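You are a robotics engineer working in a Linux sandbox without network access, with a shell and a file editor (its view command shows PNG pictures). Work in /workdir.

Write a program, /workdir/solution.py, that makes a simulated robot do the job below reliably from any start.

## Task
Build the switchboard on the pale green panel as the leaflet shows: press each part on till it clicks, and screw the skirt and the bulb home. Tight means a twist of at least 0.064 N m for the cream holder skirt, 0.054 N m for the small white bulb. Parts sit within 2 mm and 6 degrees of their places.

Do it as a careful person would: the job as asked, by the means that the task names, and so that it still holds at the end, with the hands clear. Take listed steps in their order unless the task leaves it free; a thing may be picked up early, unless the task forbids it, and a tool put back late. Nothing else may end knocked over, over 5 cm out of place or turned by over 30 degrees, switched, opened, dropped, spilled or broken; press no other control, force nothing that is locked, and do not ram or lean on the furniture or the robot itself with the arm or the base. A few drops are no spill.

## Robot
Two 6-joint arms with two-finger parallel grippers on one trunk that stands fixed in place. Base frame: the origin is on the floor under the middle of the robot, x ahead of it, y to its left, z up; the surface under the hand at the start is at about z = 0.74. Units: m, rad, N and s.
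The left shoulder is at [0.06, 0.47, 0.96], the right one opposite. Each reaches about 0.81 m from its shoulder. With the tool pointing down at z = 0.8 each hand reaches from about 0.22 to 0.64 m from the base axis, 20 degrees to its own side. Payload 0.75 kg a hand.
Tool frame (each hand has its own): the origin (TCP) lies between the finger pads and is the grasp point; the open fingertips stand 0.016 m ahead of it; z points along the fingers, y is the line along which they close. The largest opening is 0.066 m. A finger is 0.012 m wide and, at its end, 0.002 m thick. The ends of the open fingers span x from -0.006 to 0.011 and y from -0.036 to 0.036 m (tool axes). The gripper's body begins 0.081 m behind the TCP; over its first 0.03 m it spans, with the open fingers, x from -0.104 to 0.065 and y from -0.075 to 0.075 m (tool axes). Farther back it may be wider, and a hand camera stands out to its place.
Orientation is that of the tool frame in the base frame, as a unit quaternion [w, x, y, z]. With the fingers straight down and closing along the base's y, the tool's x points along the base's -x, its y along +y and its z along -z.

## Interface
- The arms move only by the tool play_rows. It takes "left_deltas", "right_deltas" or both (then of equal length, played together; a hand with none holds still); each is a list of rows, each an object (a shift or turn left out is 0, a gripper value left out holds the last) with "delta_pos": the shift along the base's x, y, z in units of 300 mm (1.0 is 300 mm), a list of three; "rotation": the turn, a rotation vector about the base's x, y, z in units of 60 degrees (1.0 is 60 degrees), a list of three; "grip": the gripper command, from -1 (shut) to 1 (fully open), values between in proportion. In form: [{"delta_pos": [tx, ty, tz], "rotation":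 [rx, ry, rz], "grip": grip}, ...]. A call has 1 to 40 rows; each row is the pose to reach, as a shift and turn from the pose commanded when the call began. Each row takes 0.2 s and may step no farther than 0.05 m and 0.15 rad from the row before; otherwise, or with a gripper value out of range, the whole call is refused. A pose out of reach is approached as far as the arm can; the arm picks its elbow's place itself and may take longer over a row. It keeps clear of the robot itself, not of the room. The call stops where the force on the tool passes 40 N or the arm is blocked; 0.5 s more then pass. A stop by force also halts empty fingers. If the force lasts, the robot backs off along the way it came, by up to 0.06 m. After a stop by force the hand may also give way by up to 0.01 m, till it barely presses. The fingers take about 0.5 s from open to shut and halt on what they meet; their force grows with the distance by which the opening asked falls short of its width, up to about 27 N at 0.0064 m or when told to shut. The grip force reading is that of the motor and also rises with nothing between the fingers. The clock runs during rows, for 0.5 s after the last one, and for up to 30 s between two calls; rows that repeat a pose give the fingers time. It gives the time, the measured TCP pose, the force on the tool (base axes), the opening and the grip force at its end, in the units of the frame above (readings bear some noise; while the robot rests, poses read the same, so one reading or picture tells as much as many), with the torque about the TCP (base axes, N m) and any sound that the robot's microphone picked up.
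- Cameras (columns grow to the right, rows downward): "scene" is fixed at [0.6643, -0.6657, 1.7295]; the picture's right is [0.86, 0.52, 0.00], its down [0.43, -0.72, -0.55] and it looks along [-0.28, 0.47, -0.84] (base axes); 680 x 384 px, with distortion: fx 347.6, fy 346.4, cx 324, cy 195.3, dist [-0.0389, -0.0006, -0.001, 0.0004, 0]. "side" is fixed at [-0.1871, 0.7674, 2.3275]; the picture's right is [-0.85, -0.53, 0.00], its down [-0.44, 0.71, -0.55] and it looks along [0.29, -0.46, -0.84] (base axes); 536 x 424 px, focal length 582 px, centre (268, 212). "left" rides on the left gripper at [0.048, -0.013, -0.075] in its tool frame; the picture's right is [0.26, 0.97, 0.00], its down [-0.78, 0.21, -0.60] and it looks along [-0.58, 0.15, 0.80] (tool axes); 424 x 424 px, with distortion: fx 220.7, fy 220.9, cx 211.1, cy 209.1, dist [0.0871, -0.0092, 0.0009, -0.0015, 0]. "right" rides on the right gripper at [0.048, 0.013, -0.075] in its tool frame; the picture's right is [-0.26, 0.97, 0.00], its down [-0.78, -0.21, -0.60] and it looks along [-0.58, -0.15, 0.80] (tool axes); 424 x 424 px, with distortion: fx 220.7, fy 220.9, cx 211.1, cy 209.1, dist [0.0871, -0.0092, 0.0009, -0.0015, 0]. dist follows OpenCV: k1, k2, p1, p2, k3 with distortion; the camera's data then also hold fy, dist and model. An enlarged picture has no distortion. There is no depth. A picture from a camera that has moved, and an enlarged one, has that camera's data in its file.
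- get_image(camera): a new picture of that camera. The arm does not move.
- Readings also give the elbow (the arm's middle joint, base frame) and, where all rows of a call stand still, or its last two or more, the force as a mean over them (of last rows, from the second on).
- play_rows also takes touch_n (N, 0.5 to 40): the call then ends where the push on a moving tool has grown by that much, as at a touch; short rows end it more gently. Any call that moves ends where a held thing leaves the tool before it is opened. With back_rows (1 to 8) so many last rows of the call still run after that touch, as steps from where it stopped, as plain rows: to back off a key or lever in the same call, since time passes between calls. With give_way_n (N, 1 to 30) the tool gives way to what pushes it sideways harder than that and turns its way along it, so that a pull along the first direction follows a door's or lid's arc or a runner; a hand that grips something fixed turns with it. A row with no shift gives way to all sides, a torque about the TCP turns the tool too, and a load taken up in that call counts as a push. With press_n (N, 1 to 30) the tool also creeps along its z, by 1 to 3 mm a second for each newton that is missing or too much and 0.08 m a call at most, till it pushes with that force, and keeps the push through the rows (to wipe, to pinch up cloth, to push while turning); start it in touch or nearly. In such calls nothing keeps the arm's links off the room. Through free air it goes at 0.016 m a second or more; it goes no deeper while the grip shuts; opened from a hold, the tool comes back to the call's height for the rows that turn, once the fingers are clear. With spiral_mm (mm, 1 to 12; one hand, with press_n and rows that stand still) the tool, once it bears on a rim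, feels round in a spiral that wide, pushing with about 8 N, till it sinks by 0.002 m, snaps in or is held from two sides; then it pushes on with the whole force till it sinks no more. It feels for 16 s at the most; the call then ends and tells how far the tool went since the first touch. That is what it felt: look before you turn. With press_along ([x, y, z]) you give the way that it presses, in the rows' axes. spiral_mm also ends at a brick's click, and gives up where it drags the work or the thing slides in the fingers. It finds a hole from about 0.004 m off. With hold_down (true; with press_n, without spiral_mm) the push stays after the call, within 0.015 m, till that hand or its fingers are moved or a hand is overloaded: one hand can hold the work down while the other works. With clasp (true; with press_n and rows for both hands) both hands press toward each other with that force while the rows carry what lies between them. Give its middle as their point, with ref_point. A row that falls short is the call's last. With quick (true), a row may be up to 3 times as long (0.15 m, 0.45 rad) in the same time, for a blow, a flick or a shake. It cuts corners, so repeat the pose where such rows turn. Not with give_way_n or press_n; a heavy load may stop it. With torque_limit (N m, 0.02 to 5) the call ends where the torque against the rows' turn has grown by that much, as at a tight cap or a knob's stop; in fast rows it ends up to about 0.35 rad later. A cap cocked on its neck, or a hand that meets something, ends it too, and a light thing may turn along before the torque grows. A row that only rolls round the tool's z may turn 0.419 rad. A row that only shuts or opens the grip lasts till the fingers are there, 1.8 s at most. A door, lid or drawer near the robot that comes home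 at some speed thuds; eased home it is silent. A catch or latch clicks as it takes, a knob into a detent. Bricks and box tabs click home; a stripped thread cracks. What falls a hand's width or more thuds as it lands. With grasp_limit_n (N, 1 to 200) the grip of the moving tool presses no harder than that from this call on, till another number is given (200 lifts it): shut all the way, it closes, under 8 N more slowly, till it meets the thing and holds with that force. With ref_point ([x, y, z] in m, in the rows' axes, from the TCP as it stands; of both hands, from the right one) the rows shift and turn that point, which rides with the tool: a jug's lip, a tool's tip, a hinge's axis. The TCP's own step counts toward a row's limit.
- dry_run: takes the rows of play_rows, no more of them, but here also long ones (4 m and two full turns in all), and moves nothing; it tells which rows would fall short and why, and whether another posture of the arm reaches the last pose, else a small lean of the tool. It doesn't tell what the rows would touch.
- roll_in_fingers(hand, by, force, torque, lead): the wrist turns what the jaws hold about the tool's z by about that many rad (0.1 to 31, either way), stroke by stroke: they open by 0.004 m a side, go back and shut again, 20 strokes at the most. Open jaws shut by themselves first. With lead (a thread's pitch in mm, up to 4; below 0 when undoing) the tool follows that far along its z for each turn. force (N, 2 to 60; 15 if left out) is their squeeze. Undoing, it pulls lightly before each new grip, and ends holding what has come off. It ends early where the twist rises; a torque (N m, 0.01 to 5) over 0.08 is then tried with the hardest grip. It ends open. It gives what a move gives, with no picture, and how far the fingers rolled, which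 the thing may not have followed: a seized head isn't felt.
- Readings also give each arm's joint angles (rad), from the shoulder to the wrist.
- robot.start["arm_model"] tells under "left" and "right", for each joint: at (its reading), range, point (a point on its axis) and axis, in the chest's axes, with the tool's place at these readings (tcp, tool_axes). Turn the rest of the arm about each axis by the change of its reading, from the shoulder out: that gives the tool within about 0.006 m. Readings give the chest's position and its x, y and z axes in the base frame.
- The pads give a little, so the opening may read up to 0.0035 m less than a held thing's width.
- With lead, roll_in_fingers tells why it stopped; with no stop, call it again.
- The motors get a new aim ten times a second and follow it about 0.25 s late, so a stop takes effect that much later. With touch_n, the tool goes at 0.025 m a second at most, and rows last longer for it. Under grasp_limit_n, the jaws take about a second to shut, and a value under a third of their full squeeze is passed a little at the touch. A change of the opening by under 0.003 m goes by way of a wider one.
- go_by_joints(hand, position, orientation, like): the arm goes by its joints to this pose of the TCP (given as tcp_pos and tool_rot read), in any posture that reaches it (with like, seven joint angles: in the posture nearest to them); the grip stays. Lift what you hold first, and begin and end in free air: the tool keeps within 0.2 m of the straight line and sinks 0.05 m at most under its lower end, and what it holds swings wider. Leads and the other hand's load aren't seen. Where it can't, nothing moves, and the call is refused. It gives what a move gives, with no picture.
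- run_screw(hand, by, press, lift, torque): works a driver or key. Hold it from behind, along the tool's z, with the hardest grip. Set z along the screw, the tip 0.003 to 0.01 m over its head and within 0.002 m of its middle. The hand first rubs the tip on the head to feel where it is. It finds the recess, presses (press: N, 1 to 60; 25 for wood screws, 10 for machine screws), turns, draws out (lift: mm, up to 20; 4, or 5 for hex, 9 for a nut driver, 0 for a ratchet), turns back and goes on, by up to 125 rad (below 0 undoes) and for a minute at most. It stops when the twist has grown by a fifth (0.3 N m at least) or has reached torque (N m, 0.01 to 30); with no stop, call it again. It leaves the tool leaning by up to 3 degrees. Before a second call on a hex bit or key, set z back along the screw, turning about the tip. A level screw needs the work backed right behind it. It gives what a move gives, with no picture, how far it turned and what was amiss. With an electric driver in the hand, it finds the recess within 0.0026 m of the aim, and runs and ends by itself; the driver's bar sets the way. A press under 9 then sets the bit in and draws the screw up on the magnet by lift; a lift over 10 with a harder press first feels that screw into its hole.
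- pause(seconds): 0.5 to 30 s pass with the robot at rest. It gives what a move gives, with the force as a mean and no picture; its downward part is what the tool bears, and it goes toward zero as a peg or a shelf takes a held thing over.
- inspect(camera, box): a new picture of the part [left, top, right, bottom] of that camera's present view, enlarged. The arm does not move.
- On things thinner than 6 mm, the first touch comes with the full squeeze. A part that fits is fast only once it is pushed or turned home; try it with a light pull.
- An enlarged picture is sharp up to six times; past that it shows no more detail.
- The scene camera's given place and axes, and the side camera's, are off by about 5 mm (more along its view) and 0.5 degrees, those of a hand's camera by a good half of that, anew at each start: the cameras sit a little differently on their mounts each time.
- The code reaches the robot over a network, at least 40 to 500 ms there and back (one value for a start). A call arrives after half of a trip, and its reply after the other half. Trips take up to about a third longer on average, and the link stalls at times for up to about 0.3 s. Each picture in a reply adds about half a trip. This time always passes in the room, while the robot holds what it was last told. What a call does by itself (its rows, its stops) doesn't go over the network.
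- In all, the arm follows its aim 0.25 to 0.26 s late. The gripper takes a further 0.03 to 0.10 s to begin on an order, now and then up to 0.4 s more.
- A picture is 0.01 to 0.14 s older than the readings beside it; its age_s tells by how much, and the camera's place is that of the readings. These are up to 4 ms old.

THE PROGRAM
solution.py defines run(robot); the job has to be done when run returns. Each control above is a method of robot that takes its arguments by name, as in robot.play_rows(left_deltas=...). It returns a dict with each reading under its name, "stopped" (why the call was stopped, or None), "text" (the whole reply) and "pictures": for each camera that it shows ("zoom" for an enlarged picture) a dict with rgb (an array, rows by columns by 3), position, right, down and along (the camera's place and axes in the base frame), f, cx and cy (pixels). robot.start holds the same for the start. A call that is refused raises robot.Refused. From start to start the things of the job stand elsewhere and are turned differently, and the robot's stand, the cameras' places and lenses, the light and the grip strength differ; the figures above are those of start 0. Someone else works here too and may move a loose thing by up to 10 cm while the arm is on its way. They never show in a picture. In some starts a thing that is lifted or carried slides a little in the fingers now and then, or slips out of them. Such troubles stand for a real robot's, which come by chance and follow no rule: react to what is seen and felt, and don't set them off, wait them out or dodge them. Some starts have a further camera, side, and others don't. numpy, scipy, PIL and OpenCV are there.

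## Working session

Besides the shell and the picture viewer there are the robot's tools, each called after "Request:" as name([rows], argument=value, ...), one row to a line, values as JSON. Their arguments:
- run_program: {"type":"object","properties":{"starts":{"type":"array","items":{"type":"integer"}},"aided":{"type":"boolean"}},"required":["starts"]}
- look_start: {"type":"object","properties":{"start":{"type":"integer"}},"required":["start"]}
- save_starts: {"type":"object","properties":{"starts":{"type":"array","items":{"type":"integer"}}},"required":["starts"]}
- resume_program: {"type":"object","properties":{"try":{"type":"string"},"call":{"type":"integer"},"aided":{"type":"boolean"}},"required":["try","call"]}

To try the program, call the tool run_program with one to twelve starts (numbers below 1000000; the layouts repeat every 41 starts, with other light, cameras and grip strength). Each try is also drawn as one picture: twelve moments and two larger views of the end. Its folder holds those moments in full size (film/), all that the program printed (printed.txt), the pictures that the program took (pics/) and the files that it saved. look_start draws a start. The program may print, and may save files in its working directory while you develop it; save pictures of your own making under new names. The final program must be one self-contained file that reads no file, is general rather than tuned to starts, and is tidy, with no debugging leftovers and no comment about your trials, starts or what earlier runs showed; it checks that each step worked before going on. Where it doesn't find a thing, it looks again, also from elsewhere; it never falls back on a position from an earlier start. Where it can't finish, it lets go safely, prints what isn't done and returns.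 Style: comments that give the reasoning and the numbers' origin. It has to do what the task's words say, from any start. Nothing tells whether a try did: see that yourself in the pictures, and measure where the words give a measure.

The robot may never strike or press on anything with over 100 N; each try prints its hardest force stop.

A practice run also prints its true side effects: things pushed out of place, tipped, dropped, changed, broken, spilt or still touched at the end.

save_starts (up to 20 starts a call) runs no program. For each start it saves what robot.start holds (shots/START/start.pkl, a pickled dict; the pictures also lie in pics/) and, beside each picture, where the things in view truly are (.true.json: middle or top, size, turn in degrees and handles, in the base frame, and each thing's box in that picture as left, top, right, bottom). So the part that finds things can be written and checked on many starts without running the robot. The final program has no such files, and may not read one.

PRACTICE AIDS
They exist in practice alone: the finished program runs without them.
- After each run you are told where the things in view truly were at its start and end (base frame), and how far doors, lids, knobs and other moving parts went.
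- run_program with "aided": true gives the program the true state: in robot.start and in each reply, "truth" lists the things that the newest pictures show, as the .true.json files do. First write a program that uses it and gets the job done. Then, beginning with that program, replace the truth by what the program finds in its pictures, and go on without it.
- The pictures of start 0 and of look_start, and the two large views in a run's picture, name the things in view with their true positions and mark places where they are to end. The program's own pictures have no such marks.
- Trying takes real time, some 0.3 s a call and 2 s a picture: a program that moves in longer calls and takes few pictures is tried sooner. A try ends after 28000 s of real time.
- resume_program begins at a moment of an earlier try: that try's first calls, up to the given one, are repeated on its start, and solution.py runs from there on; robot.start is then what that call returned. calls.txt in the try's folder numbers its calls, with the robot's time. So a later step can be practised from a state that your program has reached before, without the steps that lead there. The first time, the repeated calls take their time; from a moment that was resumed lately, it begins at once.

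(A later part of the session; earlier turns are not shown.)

View /workdir/view/a.png

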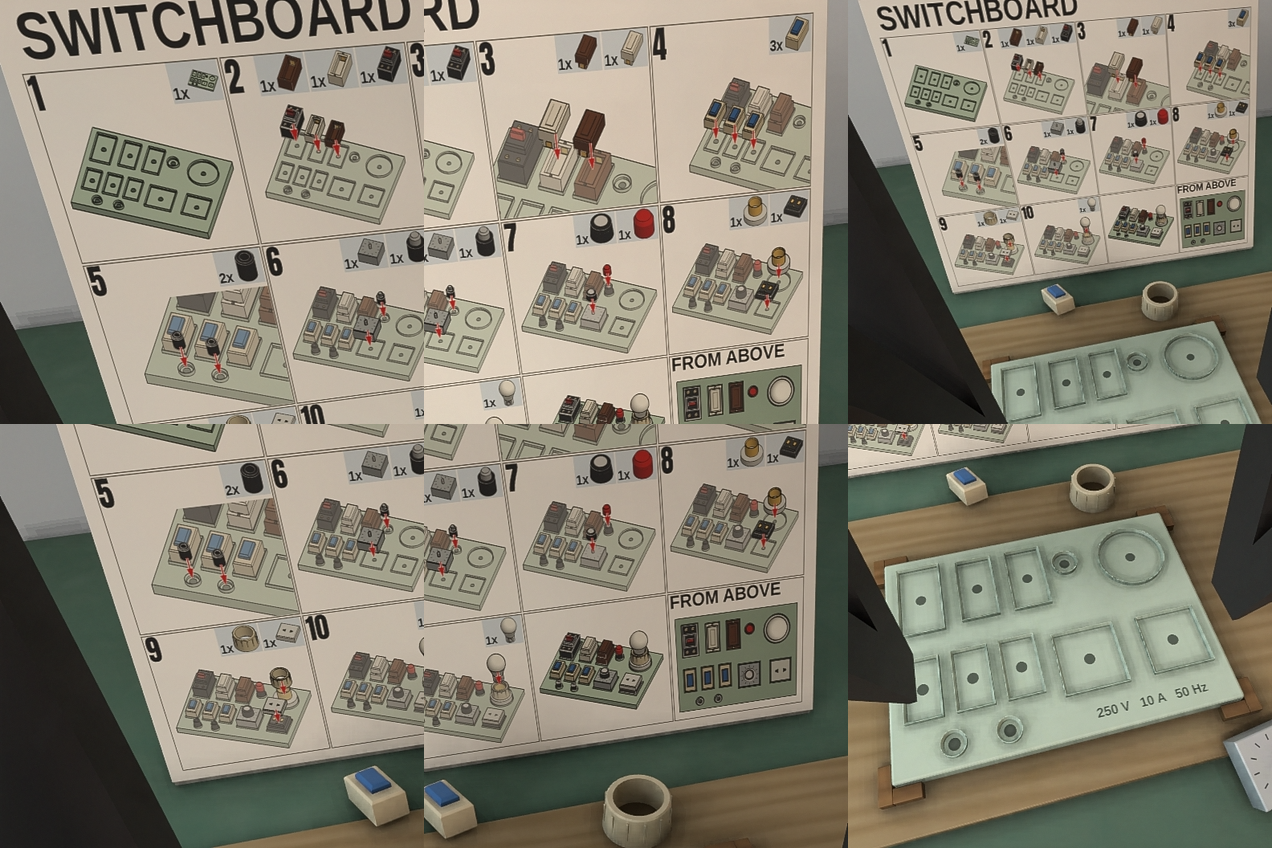

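```bash
cd /workdir; cat > solution.py <<'EOF'
import os, sys, time, numpy as np, cv2
def run(robot):
    # move right hand forward a bit, look at the leaflet
    rows=[{"delta_pos":[0.10/0.3*(i+1)/6,0,0.0]} for i in range(6)]
    r=robot.play_rows(right_deltas=rows)
    print(r['text'])
    r=robot.get_image(camera='right')
    for y in (180,235,290,345):
        for x in (110,170,230,290):
            r=robot.inspect(camera='right', box=[x,y,x+78,y+78])
EOF
```

```text
(no output)
```

Request:
run_program(starts=[0])

```text
start 0: the program ran to its end; ended at 8 s after 18 calls; force stops 0; side effects: none; picture: runs/004_start0/film.png
truly, at the start (base frame, m): black circuit breaker middle [0.453, 0.325, 0.761], turned 171.0 degrees; white fuse base middle [0.517, 0.093, 0.758], turned 111.0 degrees; white fuse carrier middle [0.558, 0.234, 0.762], turned 137.0 degrees; brown fuse base middle [0.626, 0.149, 0.755], turned 118.0 degrees; brown fuse carrier middle [0.521, 0.173, 0.762], turned 170.0 degrees; cream light switch middle [0.618, -0.129, 0.758], turned 110.0 degrees; cream light switch middle [0.323, 0.069, 0.761], turned -112.0 degrees; cream light switch middle [0.43, 0.037, 0.761], turned 161.0 degrees; rubber cable bush middle [0.292, 0.309, 0.748], turned 177.0 degrees; rubber cable bush middle [0.385, 0.263, 0.748], turned 73.0 degrees; pilot lamp body middle [0.637, 0.074, 0.752], turned -161.0 degrees; red lamp lens middle [0.42, 0.266, 0.748], turned -18.0 degrees; grey fan regulator middle [0.301, -0.304, 0.763], turned -82.0 degrees; black regulator knob middle [0.497, -0.379, 0.757], turned -52.0 degrees; outlet contact base middle [0.369, -0.514, 0.759], turned -109.0 degrees; white outlet cover middle [0.498,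 -0.55, 0.755], turned -111.0 degrees
truly, at the end (base frame, m): black circuit breaker middle [0.453, 0.325, 0.761], turned 171.0 degrees; white fuse base middle [0.517, 0.093, 0.758], turned 111.0 degrees; white fuse carrier middle [0.558, 0.234, 0.762], turned 137.0 degrees; brown fuse base middle [0.626, 0.149, 0.755], turned 118.0 degrees; brown fuse carrier middle [0.521, 0.173, 0.762], turned 170.0 degrees; cream light switch middle [0.618, -0.129, 0.758], turned 110.0 degrees; cream light switch middle [0.323, 0.069, 0.761], turned -112.0 degrees; cream light switch middle [0.43, 0.037, 0.761], turned 161.0 degrees; rubber cable bush middle [0.292, 0.309, 0.748], turned 177.0 degrees; rubber cable bush middle [0.385, 0.263, 0.748], turned 73.0 degrees; pilot lamp body middle [0.637, 0.074, 0.752], turned -161.0 degrees; red lamp lens middle [0.42, 0.266, 0.748], turned -18.0 degrees; grey fan regulator middle [0.301, -0.304, 0.763], turned -82.0 degrees; black regulator knob middle [0.497, -0.379, 0.757], turned -52.0 degrees; outlet contact base middle [0.369, -0.514, 0.759], turned -109.0 degrees; white outlet cover middle [0.498, -0.55, 0.755], turned -111.0 degrees
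time: 1.9
left_tcp_pos: [0.331, 0.1255, 1.0403]
left_tool_rot: [-0.004, 0.001, 1.0, 0.005]
left_ft_force: [-5.3, 7.8, -6.3]
left_wrist_torque: [-0.16, -0.29, 0.02]
left_width: 0.0658
left_finger_force: 0.0
left_joint angles: [0.904, 0.284, 0.0, 1.258, 0.0, 1.614, 0.902]
left_elbow: [0.1465, 0.3556, 1.2306]
right_tcp_pos: [0.4134, -0.1632, 1.0424]
right_tool_rot: [-0.004, 0.0, 1.0, -0.003]
right_ft_force: [-16.5, -13.3, -9.6]
right_wrist_torque: [0.15, -0.24, 0.01]
right_width: 0.0659
right_finger_force: 0.0
right_joint angles: [0.714, 0.398, 0.0, 1.077, 0.002, 1.676, 0.714]
right_elbow: [0.1915, -0.3566, 1.2145]
right joints allow a turn about the tool's z of: [2.269, -3.665]
chest position: [0.0001, 0.0, 0.96]
chest axes: [[1.0, 0.0, 0.0], [0.0, 1.0, 0.0], [0.0, 0.0, 1.0]]
```

```bash
cd /workdir; ls runs/004_start0/pics; python3 -c "
import cv2, numpy as np, json,glob
fs=sorted(glob.glob('runs/004_start0/pics/*_zoom.png'))
# stitch in the common undistorted plane
F=1300.
can=np.zeros((1700,1900,3),np.uint8)
for f in fs:
    im=cv2.imread(f); j=json.load(open(f[:-4]+'.json'))
    s=F/j['f']
    M=np.array([[s,0,-j['cx']*s+650],[0,s,-j['cy']*s+250]])
    w=cv2.warpAffine(im,M,(1900,1700),flags=cv2.INTER_CUBIC); m=cv2.warpAffine(np.ones(im.shape[:2],np.uint8),M,(1900,1700))
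    m=cv2.erode(m,np.ones((7,7)))
    can[m>0]=w[m>0]
cv2.imwrite('view/a.png',cv2.rotate(can,cv2.ROTATE_180)[200:,300:])
"
```

```text
000_left.json
000_left.png
000_right.json
000_right.png
000_scene.json
000_scene.png
000_side.json
000_side.png
002_right.json
002_right.png
003_zoom.json
003_zoom.png
004_zoom.json
004_zoom.png
005_zoom.json
005_zoom.png
006_zoom.json
006_zoom.png
007_zoom.json
007_zoom.png
008_zoom.json
008_zoom.png
009_zoom.json
009_zoom.png
010_zoom.json
010_zoom.png
011_zoom.json
011_zoom.png
013_zoom.json
013_zoom.png
014_zoom.json
014_zoom.png
015_zoom.json
015_zoom.png
016_zoom.json
016_zoom.png
017_zoom.json
017_zoom.png
018_zoom.json
018_zoom.png
019_zoom.json
019_zoom.png
```

View /workdir/view/a.png

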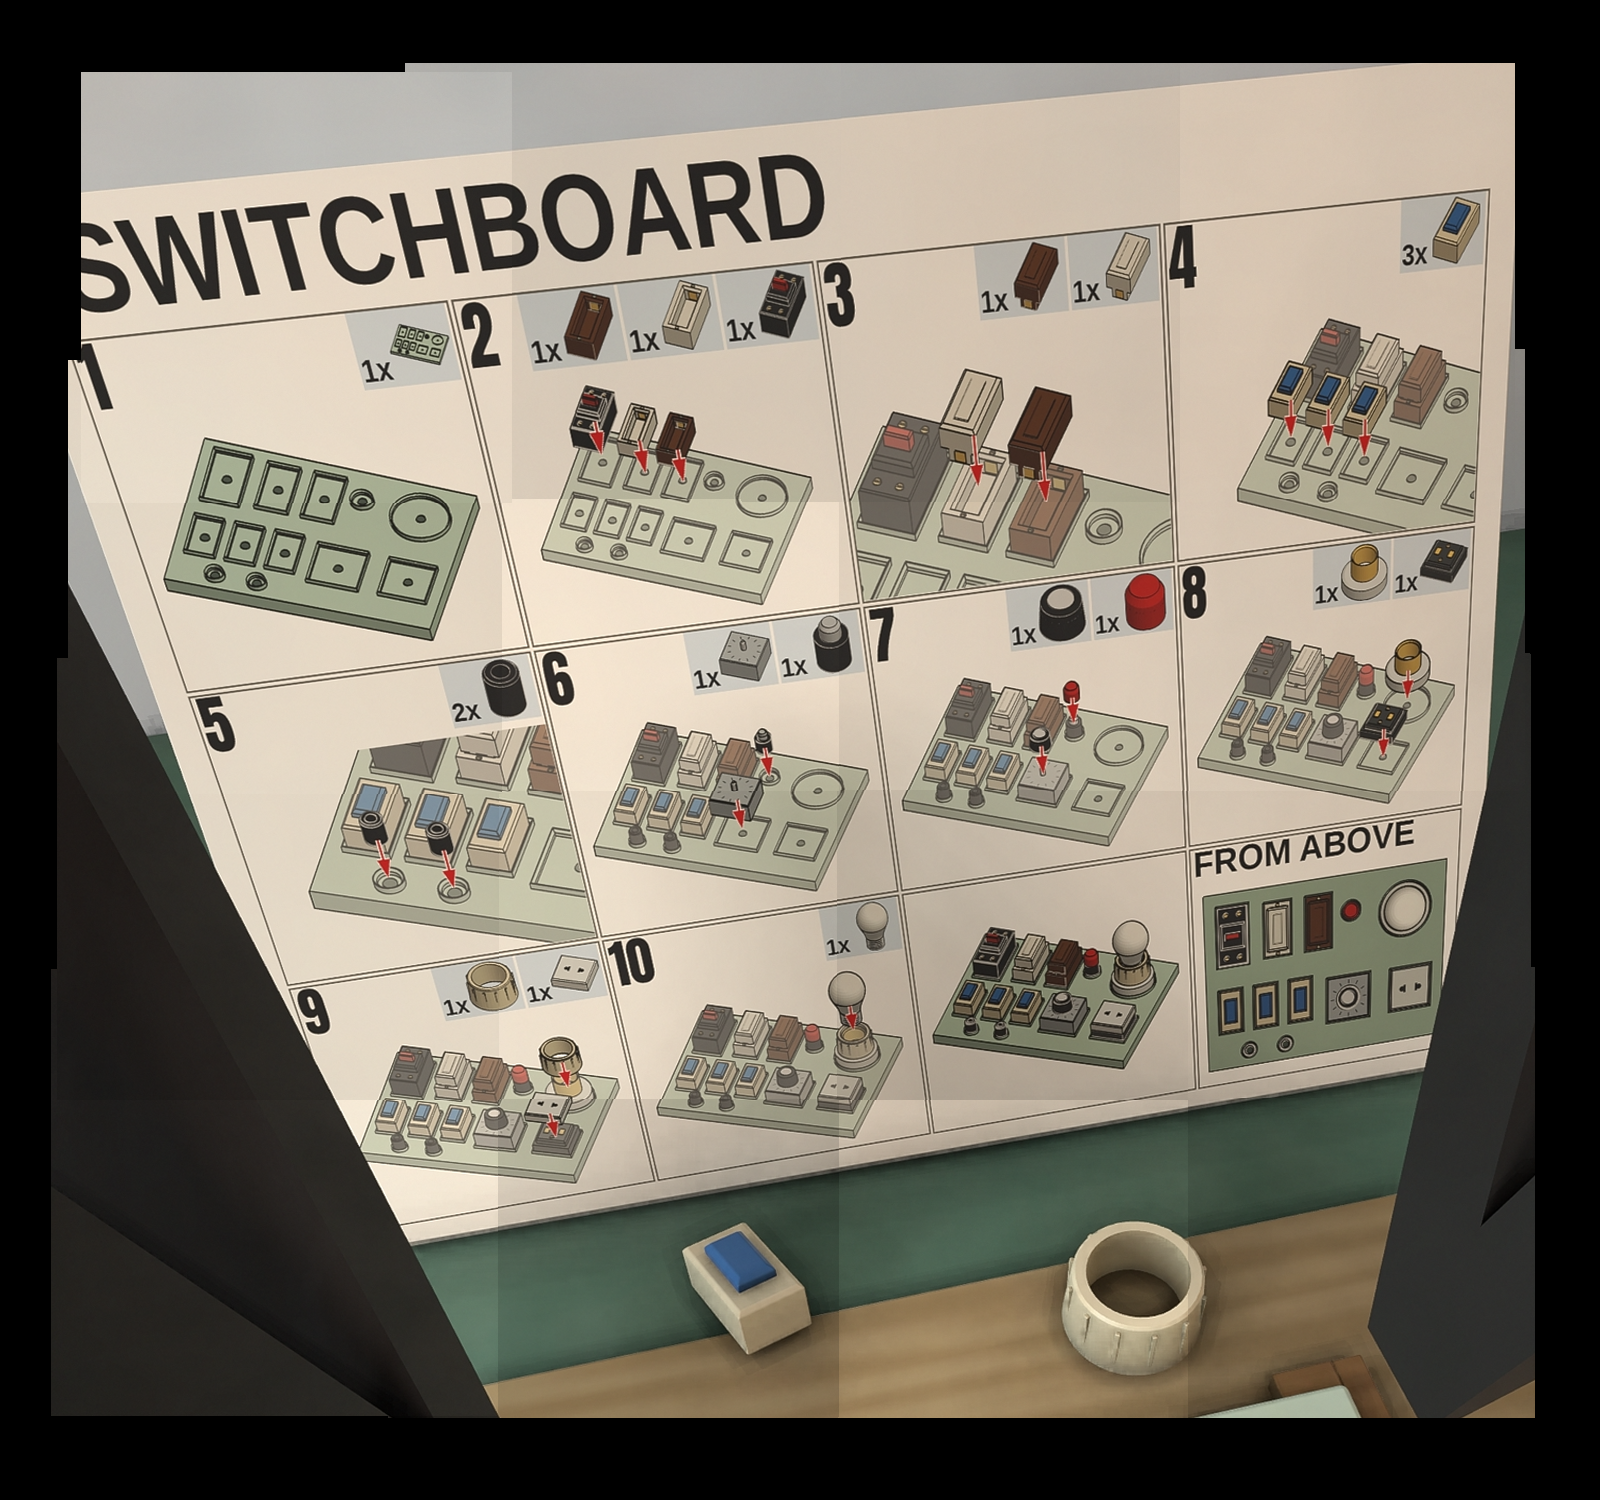

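```bash
cd /workdir; python3 -c "
import json, numpy as np, collections,pickle
D=collections.defaultdict(list)
for s in range(40):
    t=json.load(open(f'shots/{s}/pics/000_scene.true.json'))['things']
    for x in t: D[x['name']].append((s,*x['centre'],x['yaw'],x['tilt'],*x['size']))
np.set_printoptions(precision=3,suppress=True,linewidth=200)
for k,v in D.items():
    v=np.array(v)
    print(k,len(v),'min',v[:,1:4].min(0),'max',v[:,1:4].max(0),'size',np.unique(v[:,6:],axis=0).tolist(),'tilts',[(int(a[0]),int(a[5])) for a in v if a[5]>0])
for s in range(40):
    st=pickle.load(open(f'shots/{s}/start.pkl','rb'))
    print(s,list(st['pictures']),st['left_tcp_pos'],st['right_tcp_pos'],st['chest position'],st['arm_model']['left']['point'][1],st['pictures']['left']['f'],st['pictures']['left']['rgb'].shape,st['pictures']['scene']['position'],st['pictures']['scene']['f'])
"
```

```text
black circuit breaker 40 min [ 0.317 -0.182  0.761] max [0.722 0.372 0.77 ] size [[0.032, 0.06, 0.043]] tilts [(1, 16), (6, 20), (10, 19), (26, 15), (29, 21)]
white fuse base 40 min [ 0.294 -0.125  0.749] max [0.711 0.49  0.758] size [[0.027, 0.054, 0.019]] tilts [(8, 14), (39, 18)]
white fuse carrier 40 min [ 0.287 -0.033  0.751] max [0.652 0.495 0.762] size [[0.023, 0.044, 0.026]] tilts [(1, 90), (2, 18), (8, 180), (13, 64), (20, 90), (30, 90), (32, 14), (33, 20), (35, 90), (36, 180)]
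brown fuse base 40 min [ 0.295 -0.133  0.749] max [0.668 0.547 0.758] size [[0.027, 0.054, 0.019]] tilts [(0, 11), (21, 33), (22, 11), (23, 18), (28, 24), (29, 17), (30, 18)]
brown fuse carrier 40 min [0.282 0.006 0.751] max [0.685 0.524 0.762] size [[0.023, 0.044, 0.026]] tilts [(15, 90), (19, 21), (22, 18), (24, 90), (25, 90), (29, 90), (34, 90), (36, 64)]
cream light switch 120 min [ 0.257 -0.281  0.752] max [0.726 0.575 0.761] size [[0.024, 0.044, 0.024]] tilts [(0, 16), (2, 18), (3, 16), (3, 15), (6, 15), (7, 16), (10, 14), (10, 14), (11, 90), (12, 14), (16, 14), (17, 25), (17, 90), (19, 15), (20, 90), (24, 15), (25, 13), (26, 90), (27, 21), (28, 15), (30, 28), (32, 90), (33, 19), (38, 13), (39, 19)]
rubber cable bush 79 min [ 0.276 -0.276  0.746] max [0.71  0.604 0.757] size [[0.013, 0.013, 0.017]] tilts [(2, 90), (4, 90), (7, 90), (9, 90), (10, 90), (17, 90), (19, 90), (31, 90), (35, 90)]
pilot lamp body 40 min [0.246 0.025 0.749] max [0.716 0.56  0.761] size [[0.018, 0.018, 0.025]] tilts [(5, 90), (13, 90), (18, 90), (20, 90), (30, 90)]
red lamp lens 40 min [ 0.267 -0.042  0.748] max [0.643 0.588 0.757] size [[0.018, 0.018, 0.017]] tilts [(5, 119)]
grey fan regulator 40 min [ 0.297 -0.533  0.757] max [ 0.647 -0.1    0.766] size [[0.046, 0.046, 0.034]] tilts [(0, 15), (3, 15), (6, 13), (9, 14), (10, 18), (28, 13), (34, 20)]
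black regulator knob 40 min [ 0.277 -0.676  0.748] max [0.684 0.015 0.757] size [[0.025, 0.026, 0.016]] tilts [(5, 26), (15, 95), (16, 29), (25, 28), (27, 95)]
outlet contact base 40 min [ 0.283 -0.618  0.75 ] max [ 0.681 -0.112  0.759] size [[0.044, 0.044, 0.02]] tilts [(6, 18), (16, 10), (23, 11), (26, 13), (30, 16), (32, 16), (36, 14)]
white outlet cover 40 min [ 0.297 -0.606  0.746] max [ 0.778 -0.15   0.755] size [[0.044, 0.044, 0.012]] tilts [(3, 18), (4, 14), (5, 15), (7, 13), (14, 14), (20, 12), (21, 16), (22, 15), (28, 12), (33, 13), (37, 16)]
lamp holder base 1 min [ 0.3   -0.259  0.765] max [ 0.3   -0.259  0.765] size [[0.053, 0.053, 0.038]] tilts [(13, 15)]
0 ['scene', 'right', 'left', 'side'] [0.3313, 0.1252, 1.04] [0.3154, -0.1621, 1.0422] [0.0001, 0.0, 0.96] [0.06, 0.47, 0.0] 220.7 (424, 424, 3) [ 0.664 -0.666  1.73 ] 347.6
1 ['scene', 'right', 'left', 'side'] [0.3247, 0.2643, 1.0499] [0.2811, -0.0719, 1.0404] [-0.0001, -0.0001, 0.96] [0.06, 0.47, 0.0] 220.7 (424, 424, 3) [0.079 0.85  1.476] 484.7
2 ['scene', 'right', 'left', 'side'] [0.3448, 0.0797, 0.9844] [0.3813, -0.299, 1.0908] [-0.0001, 0.0002, 0.9602] [0.06, 0.47, 0.0] 220.7 (424, 424, 3) [-0.238  0.902  2.183] 521.3
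3 ['scene', 'right', 'left', 'side'] [0.3362, 0.111, 0.9879] [0.4293, -0.2601, 0.9865] [0.0001, -0.0001, 0.96] [0.06, 0.47, 0.0] 220.7 (424, 424, 3) [0.175 0.521 1.637] 371.6
4 ['scene', 'right', 'left', 'side'] [0.3536, 0.0182, 0.9902] [0.3257, -0.3565, 1.0155] [0.0001, 0.0001, 0.96] [0.06, 0.47, 0.0] 220.7 (424, 424, 3) [0.874 0.14  1.683] 439.8
5 ['scene', 'right', 'left', 'side'] [0.3477, 0.2329, 1.0877] [0.3472, -0.0696, 1.0175] [0.0001, 0.0002, 0.96] [0.06, 0.47, 0.0] 220.7 (424, 424, 3) [0.092 0.785 1.407] 477.7
6 ['scene', 'right', 'left', 'side'] [0.3169, 0.1579, 1.0386] [0.2842, -0.0594, 1.0834] [0.0, -0.0, 0.9602] [0.06, 0.47, 0.0] 220.7 (424, 424, 3) [0.731 0.694 1.591] 382.9
7 ['scene', 'right', 'left', 'side'] [0.3501, 0.0501, 0.9602] [0.3419, -0.242, 1.0879] [0.0001, 0.0, 0.9599] [0.06, 0.47, 0.0] 220.7 (424, 424, 3) [ 0.058 -0.878  1.381] 514.1
8 ['scene', 'right', 'left', 'side'] [0.3734, 0.1886, 1.0051] [0.3404, -0.0962, 1.0001] [-0.0001, -0.0002, 0.9599] [0.06, 0.47, 0.0] 220.7 (424, 424, 3) [0.876 0.466 1.659] 422.6
9 ['scene', 'right', 'left', 'side'] [0.3335, 0.1193, 1.0404] [0.2789, -0.0806, 1.0787] [0.0, 0.0001, 0.96] [0.06, 0.47, 0.0] 220.7 (424, 424, 3) [0.115 0.807 1.395] 473.7
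10 ['scene', 'right', 'left', 'side'] [0.3425, 0.0904, 1.0187] [0.3131, -0.1656, 1.0481] [-0.0, -0.0001, 0.96] [0.06, 0.47, 0.0] 220.7 (424, 424, 3) [0.134 1.044 1.571] 521.3
11 ['scene', 'right', 'left', 'side'] [0.3286, 0.133, 0.9873] [0.3252, -0.1397, 1.0264] [0.0, -0.0001, 0.9599] [0.06, 0.47, 0.0] 220.7 (424, 424, 3) [-0.259 -0.958  2.331] 521.3
12 ['scene', 'right', 'left', 'side'] [0.357, 0.2181, 1.0389] [0.327, -0.1356, 1.0075] [0.0001, 0.0001, 0.96] [0.06, 0.47, 0.0] 220.7 (424, 424, 3) [ 0.624 -0.799  1.52 ] 404.4
13 ['scene', 'right', 'left', 'side'] [0.3508, 0.046, 0.9607] [0.3566, -0.3267, 1.0399] [-0.0001, -0.0, 0.96] [0.06, 0.47, 0.0] 220.7 (424, 424, 3) [-0.244 -0.917  2.342] 521.3
14 ['scene', 'right', 'left', 'side'] [0.341, 0.2422, 0.9959] [0.3348, -0.1146, 1.0023] [-0.0001, 0.0, 0.9597] [0.06, 0.47, 0.0] 220.7 (424, 424, 3) [-0.036  0.746  1.923] 521.3
15 ['scene', 'right', 'left', 'side'] [0.3604, 0.2127, 1.0529] [0.2661, -0.1145, 1.0755] [-0.0001, -0.0002, 0.9601] [0.06, 0.47, 0.0] 220.7 (424, 424, 3) [0.031 0.669 1.912] 521.3
16 ['scene', 'right', 'left', 'side'] [0.3086, 0.1745, 1.0637] [0.3304, -0.1268, 1.0312] [-0.0, 0.0001, 0.9599] [0.06, 0.47, 0.0] 220.7 (424, 424, 3) [-0.264 -0.857  2.243] 521.3
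17 ['scene', 'right', 'left', 'side'] [0.2824, 0.0678, 1.0468] [0.3924, -0.26, 0.9911] [0.0, -0.0, 0.9602] [0.06, 0.47, 0.0] 220.7 (424, 424, 3) [0.463 0.585 1.665] 383.4
18 ['scene', 'right', 'left', 'side'] [0.386, 0.1595, 0.9616] [0.4261, -0.2153, 0.9839] [-0.0001, 0.0001, 0.9599] [0.06, 0.47, 0.0] 220.7 (424, 424, 3) [ 0.912 -0.442  1.723] 404.6
19 ['scene', 'right', 'left', 'side'] [0.2758, 0.0908, 1.0742] [0.4258, -0.2872, 0.9971] [-0.0001, 0.0001, 0.96] [0.06, 0.47, 0.0] 220.7 (424, 424, 3) [-0.121 -1.462  1.716] 521.3
20 ['scene', 'right', 'left', 'side'] [0.3466, 0.0721, 1.0248] [0.3409, -0.2421, 0.9926] [0.0, 0.0, 0.9599] [0.06, 0.47, 0.0] 220.7 (424, 424, 3) [ 0.001 -0.945  1.944] 517.4
21 ['scene', 'right', 'left', 'side'] [0.3423, 0.0901, 1.0119] [0.3127, -0.1654, 1.04] [-0.0001, -0.0001, 0.9601] [0.06, 0.47, 0.0] 220.7 (424, 424, 3) [ 0.227 -0.801  1.6  ] 392.7
22 ['scene', 'right', 'left', 'side'] [0.2621, 0.1248, 1.0788] [0.2849, -0.0532, 1.0485] [0.0001, 0.0001, 0.96] [0.06, 0.47, 0.0] 220.7 (424, 424, 3) [-0.478 -0.885  2.144] 521.3
23 ['scene', 'right', 'left', 'side'] [0.3581, 0.3696, 1.067] [0.351, -0.039, 0.985] [-0.0002, 0.0001, 0.9601] [0.06, 0.47, 0.0] 220.7 (424, 424, 3) [ 0.04  -0.409  1.691] 404.0
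24 ['scene', 'right', 'left', 'side'] [0.3884, 0.1556, 0.9612] [0.2616, -0.1259, 1.0765] [0.0001, -0.0, 0.96] [0.06, 0.47, 0.0] 220.7 (424, 424, 3) [ 0.175 -0.788  1.432] 419.6
25 ['scene', 'right', 'left', 'side'] [0.3316, 0.1257, 1.0071] [0.2808, -0.0733, 1.0857] [-0.0001, 0.0, 0.96] [0.06, 0.47, 0.0] 220.7 (424, 424, 3) [ 0.886 -0.23   1.657] 423.6
26 ['scene', 'right', 'left', 'side'] [0.3278, 0.1343, 1.013] [0.3252, -0.1401, 1.0556] [-0.0001, -0.0001, 0.9599] [0.06, 0.47, 0.0] 220.7 (424, 424, 3) [0.811 0.376 1.706] 410.6
27 ['scene', 'right', 'left', 'side'] [0.333, 0.1216, 1.0345] [0.3207, -0.1498, 1.0576] [0.0001, -0.0002, 0.9598] [0.06, 0.47, 0.0] 220.7 (424, 424, 3) [ 0.072 -0.836  1.389] 455.6
28 ['scene', 'right', 'left', 'side'] [0.3288, 0.1312, 1.0047] [0.3251, -0.1387, 1.0394] [0.0, -0.0001, 0.96] [0.06, 0.47, 0.0] 220.7 (424, 424, 3) [ 0.663 -0.771  1.46 ] 382.6
29 ['scene', 'right', 'left', 'side'] [0.2849, 0.0552, 1.0479] [0.3969, -0.212, 1.0157] [0.0001, -0.0001, 0.96] [0.06, 0.47, 0.0] 220.7 (424, 424, 3) [0.117 0.785 1.394] 453.1
30 ['scene', 'right', 'left', 'side'] [0.319, 0.1539, 1.0311] [0.3297, -0.1286, 1.0444] [0.0001, 0.0, 0.9599] [0.06, 0.47, 0.0] 220.7 (424, 424, 3) [0.886 0.307 1.73 ] 485.6
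31 ['scene', 'right', 'left', 'side'] [0.3193, 0.155, 1.032] [0.2803, -0.0756, 1.0853] [0.0001, -0.0001, 0.9601] [0.06, 0.47, 0.0] 220.7 (424, 424, 3) [ 0.161 -0.952  1.483] 467.0
32 ['scene', 'right', 'left', 'side'] [0.3886, 0.2451, 1.0443] [0.3461, -0.0744, 0.993] [0.0001, 0.0, 0.9599] [0.06, 0.47, 0.0] 220.7 (424, 424, 3) [0.809 0.732 1.454] 419.9
33 ['scene', 'right', 'left', 'side'] [0.4063, 0.2071, 0.9838] [0.2776, -0.0835, 1.0812] [0.0001, -0.0001, 0.9598] [0.06, 0.47, 0.0] 220.7 (424, 424, 3) [-0.084  0.806  1.408] 517.9
34 ['scene', 'right', 'left', 'side'] [0.3353, 0.1157, 1.0421] [0.3737, -0.1885, 1.0218] [-0.0001, 0.0, 0.96] [0.06, 0.47, 0.0] 220.7 (424, 424, 3) [-0.311 -1.089  2.155] 521.3
35 ['scene', 'right', 'left', 'side'] [0.4142, 0.2707, 1.0257] [0.2826, -0.0649, 1.0645] [-0.0, -0.0, 0.9602] [0.06, 0.47, 0.0] 220.7 (424, 424, 3) [ 0.312 -0.794  1.445] 394.2
36 ['scene', 'right', 'left', 'side'] [0.3084, 0.1743, 1.0551] [0.3458, -0.0741, 1.0015] [0.0001, 0.0001, 0.9601] [0.06, 0.47, 0.0] 220.7 (424, 424, 3) [-0.245  0.823  1.81 ] 521.3
37 ['scene', 'right', 'left', 'side'] [0.3259, 0.2622, 1.0509] [0.2865, -0.0437, 1.0484] [-0.0, -0.0001, 0.96] [0.06, 0.47, 0.0] 220.7 (424, 424, 3) [ 0.376 -0.86   1.54 ] 370.0
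38 ['scene', 'right', 'left', 'side'] [0.3572, 0.2175, 1.0036] [0.3273, -0.1359, 1.0365] [-0.0, -0.0, 0.9601] [0.06, 0.47, 0.0] 220.7 (424, 424, 3) [-0.189  0.914  2.345] 521.3
39 ['scene', 'right', 'left', 'side'] [0.3713, 0.1923, 1.0104] [0.2637, -0.1203, 1.0817] [0.0001, -0.0001, 0.9599] [0.06, 0.47, 0.0] 220.7 (424, 424, 3) [ 0.816 -0.582  1.631] 372.1
```

```bash
mkdir -p /workdir/dev; cd /workdir; cat > dev/util.py <<'EOF'
import cv2, numpy as np, json, pickle, glob
def proj(p, X):
    R=np.array([p['right'],p['down'],p['along']]); c=(np.asarray(X)-np.array(p['position']))@R.T
    x=c[...,0]/c[...,2]; y=c[...,1]/c[...,2]
    if 'dist' in p:
        k1,k2,p1,p2,k3=p['dist']; r2=x*x+y*y; r2=np.minimum(r2,4); d=1+k1*r2+k2*r2**2+k3*r2**3
        x,y=x*d+2*p1*x*y+p2*(r2+2*x*x), y*d+p1*(r2+2*y*y)+2*p2*x*y
    u=np.stack([p['f']*x+p['cx'],p.get('fy',p['f'])*y+p['cy']],-1)
    u[c[...,2]<=0]=-1e4
    return u
def topdown(p,z=0.755,res=0.0015,xr=(0.2,0.85),yr=(-0.75,0.7)):
    xs=np.arange(xr[1],xr[0],-res); ys=np.arange(yr[1],yr[0],-res)
    X=np.stack(np.broadcast_arrays(xs[:,None],ys[None,:],z),-1)
    u=proj(p,X).astype(np.float32)
    return cv2.remap(p['rgb'],u[...,0],u[...,1],cv2.INTER_CUBIC)
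def loadpic(f):
    p=json.load(open(f[:-4]+'.json')); p['rgb']=cv2.imread(f)[...,::-1].copy(); return p
def save(name,rgb): cv2.imwrite('/workdir/view/'+name,np.ascontiguousarray(rgb[...,::-1]))
def grid(ims,n):
    h=max(i.shape[0] for i in ims); w=max(i.shape[1] for i in ims)
    ims=[np.pad(i,((0,h-i.shape[0]),(0,w-i.shape[1]),(0,0))) for i in ims]
    while len(ims)%n: ims.append(np.zeros_like(ims[0]))
    return np.vstack([np.hstack(ims[i:i+n]) for i in range(0,len(ims),n)])
EOF
python3 -c "
import sys; sys.path.insert(0,'dev')
from util import *
res=0.0025
ims=[]
for s in range(40):
    st=pickle.load(open(f'shots/{s}/start.pkl','rb'))
    P=st['pictures']
    c=min(('scene','side'),key=lambda c:np.linalg.norm(P[c]['position']-[.45,0,.75])/P[c]['f']*(0.6 if P[c]['position'][0]>0.5 else 1))
    im=topdown(P[c],res=res).copy()
    for y in (.47,-.47): cv2.circle(im,(int((0.7-y)/res),int((0.85-.06)/res)),int(.595/res),(255,255,0),1)
    cv2.putText(im,str(s),(5,20),0,.7,(255,0,0),2)
    ims.append(im)
for k in range(3): save(f'td{k}.png',grid(ims[k*15:k*15+15],3))
"
```

```text
(no output)
```

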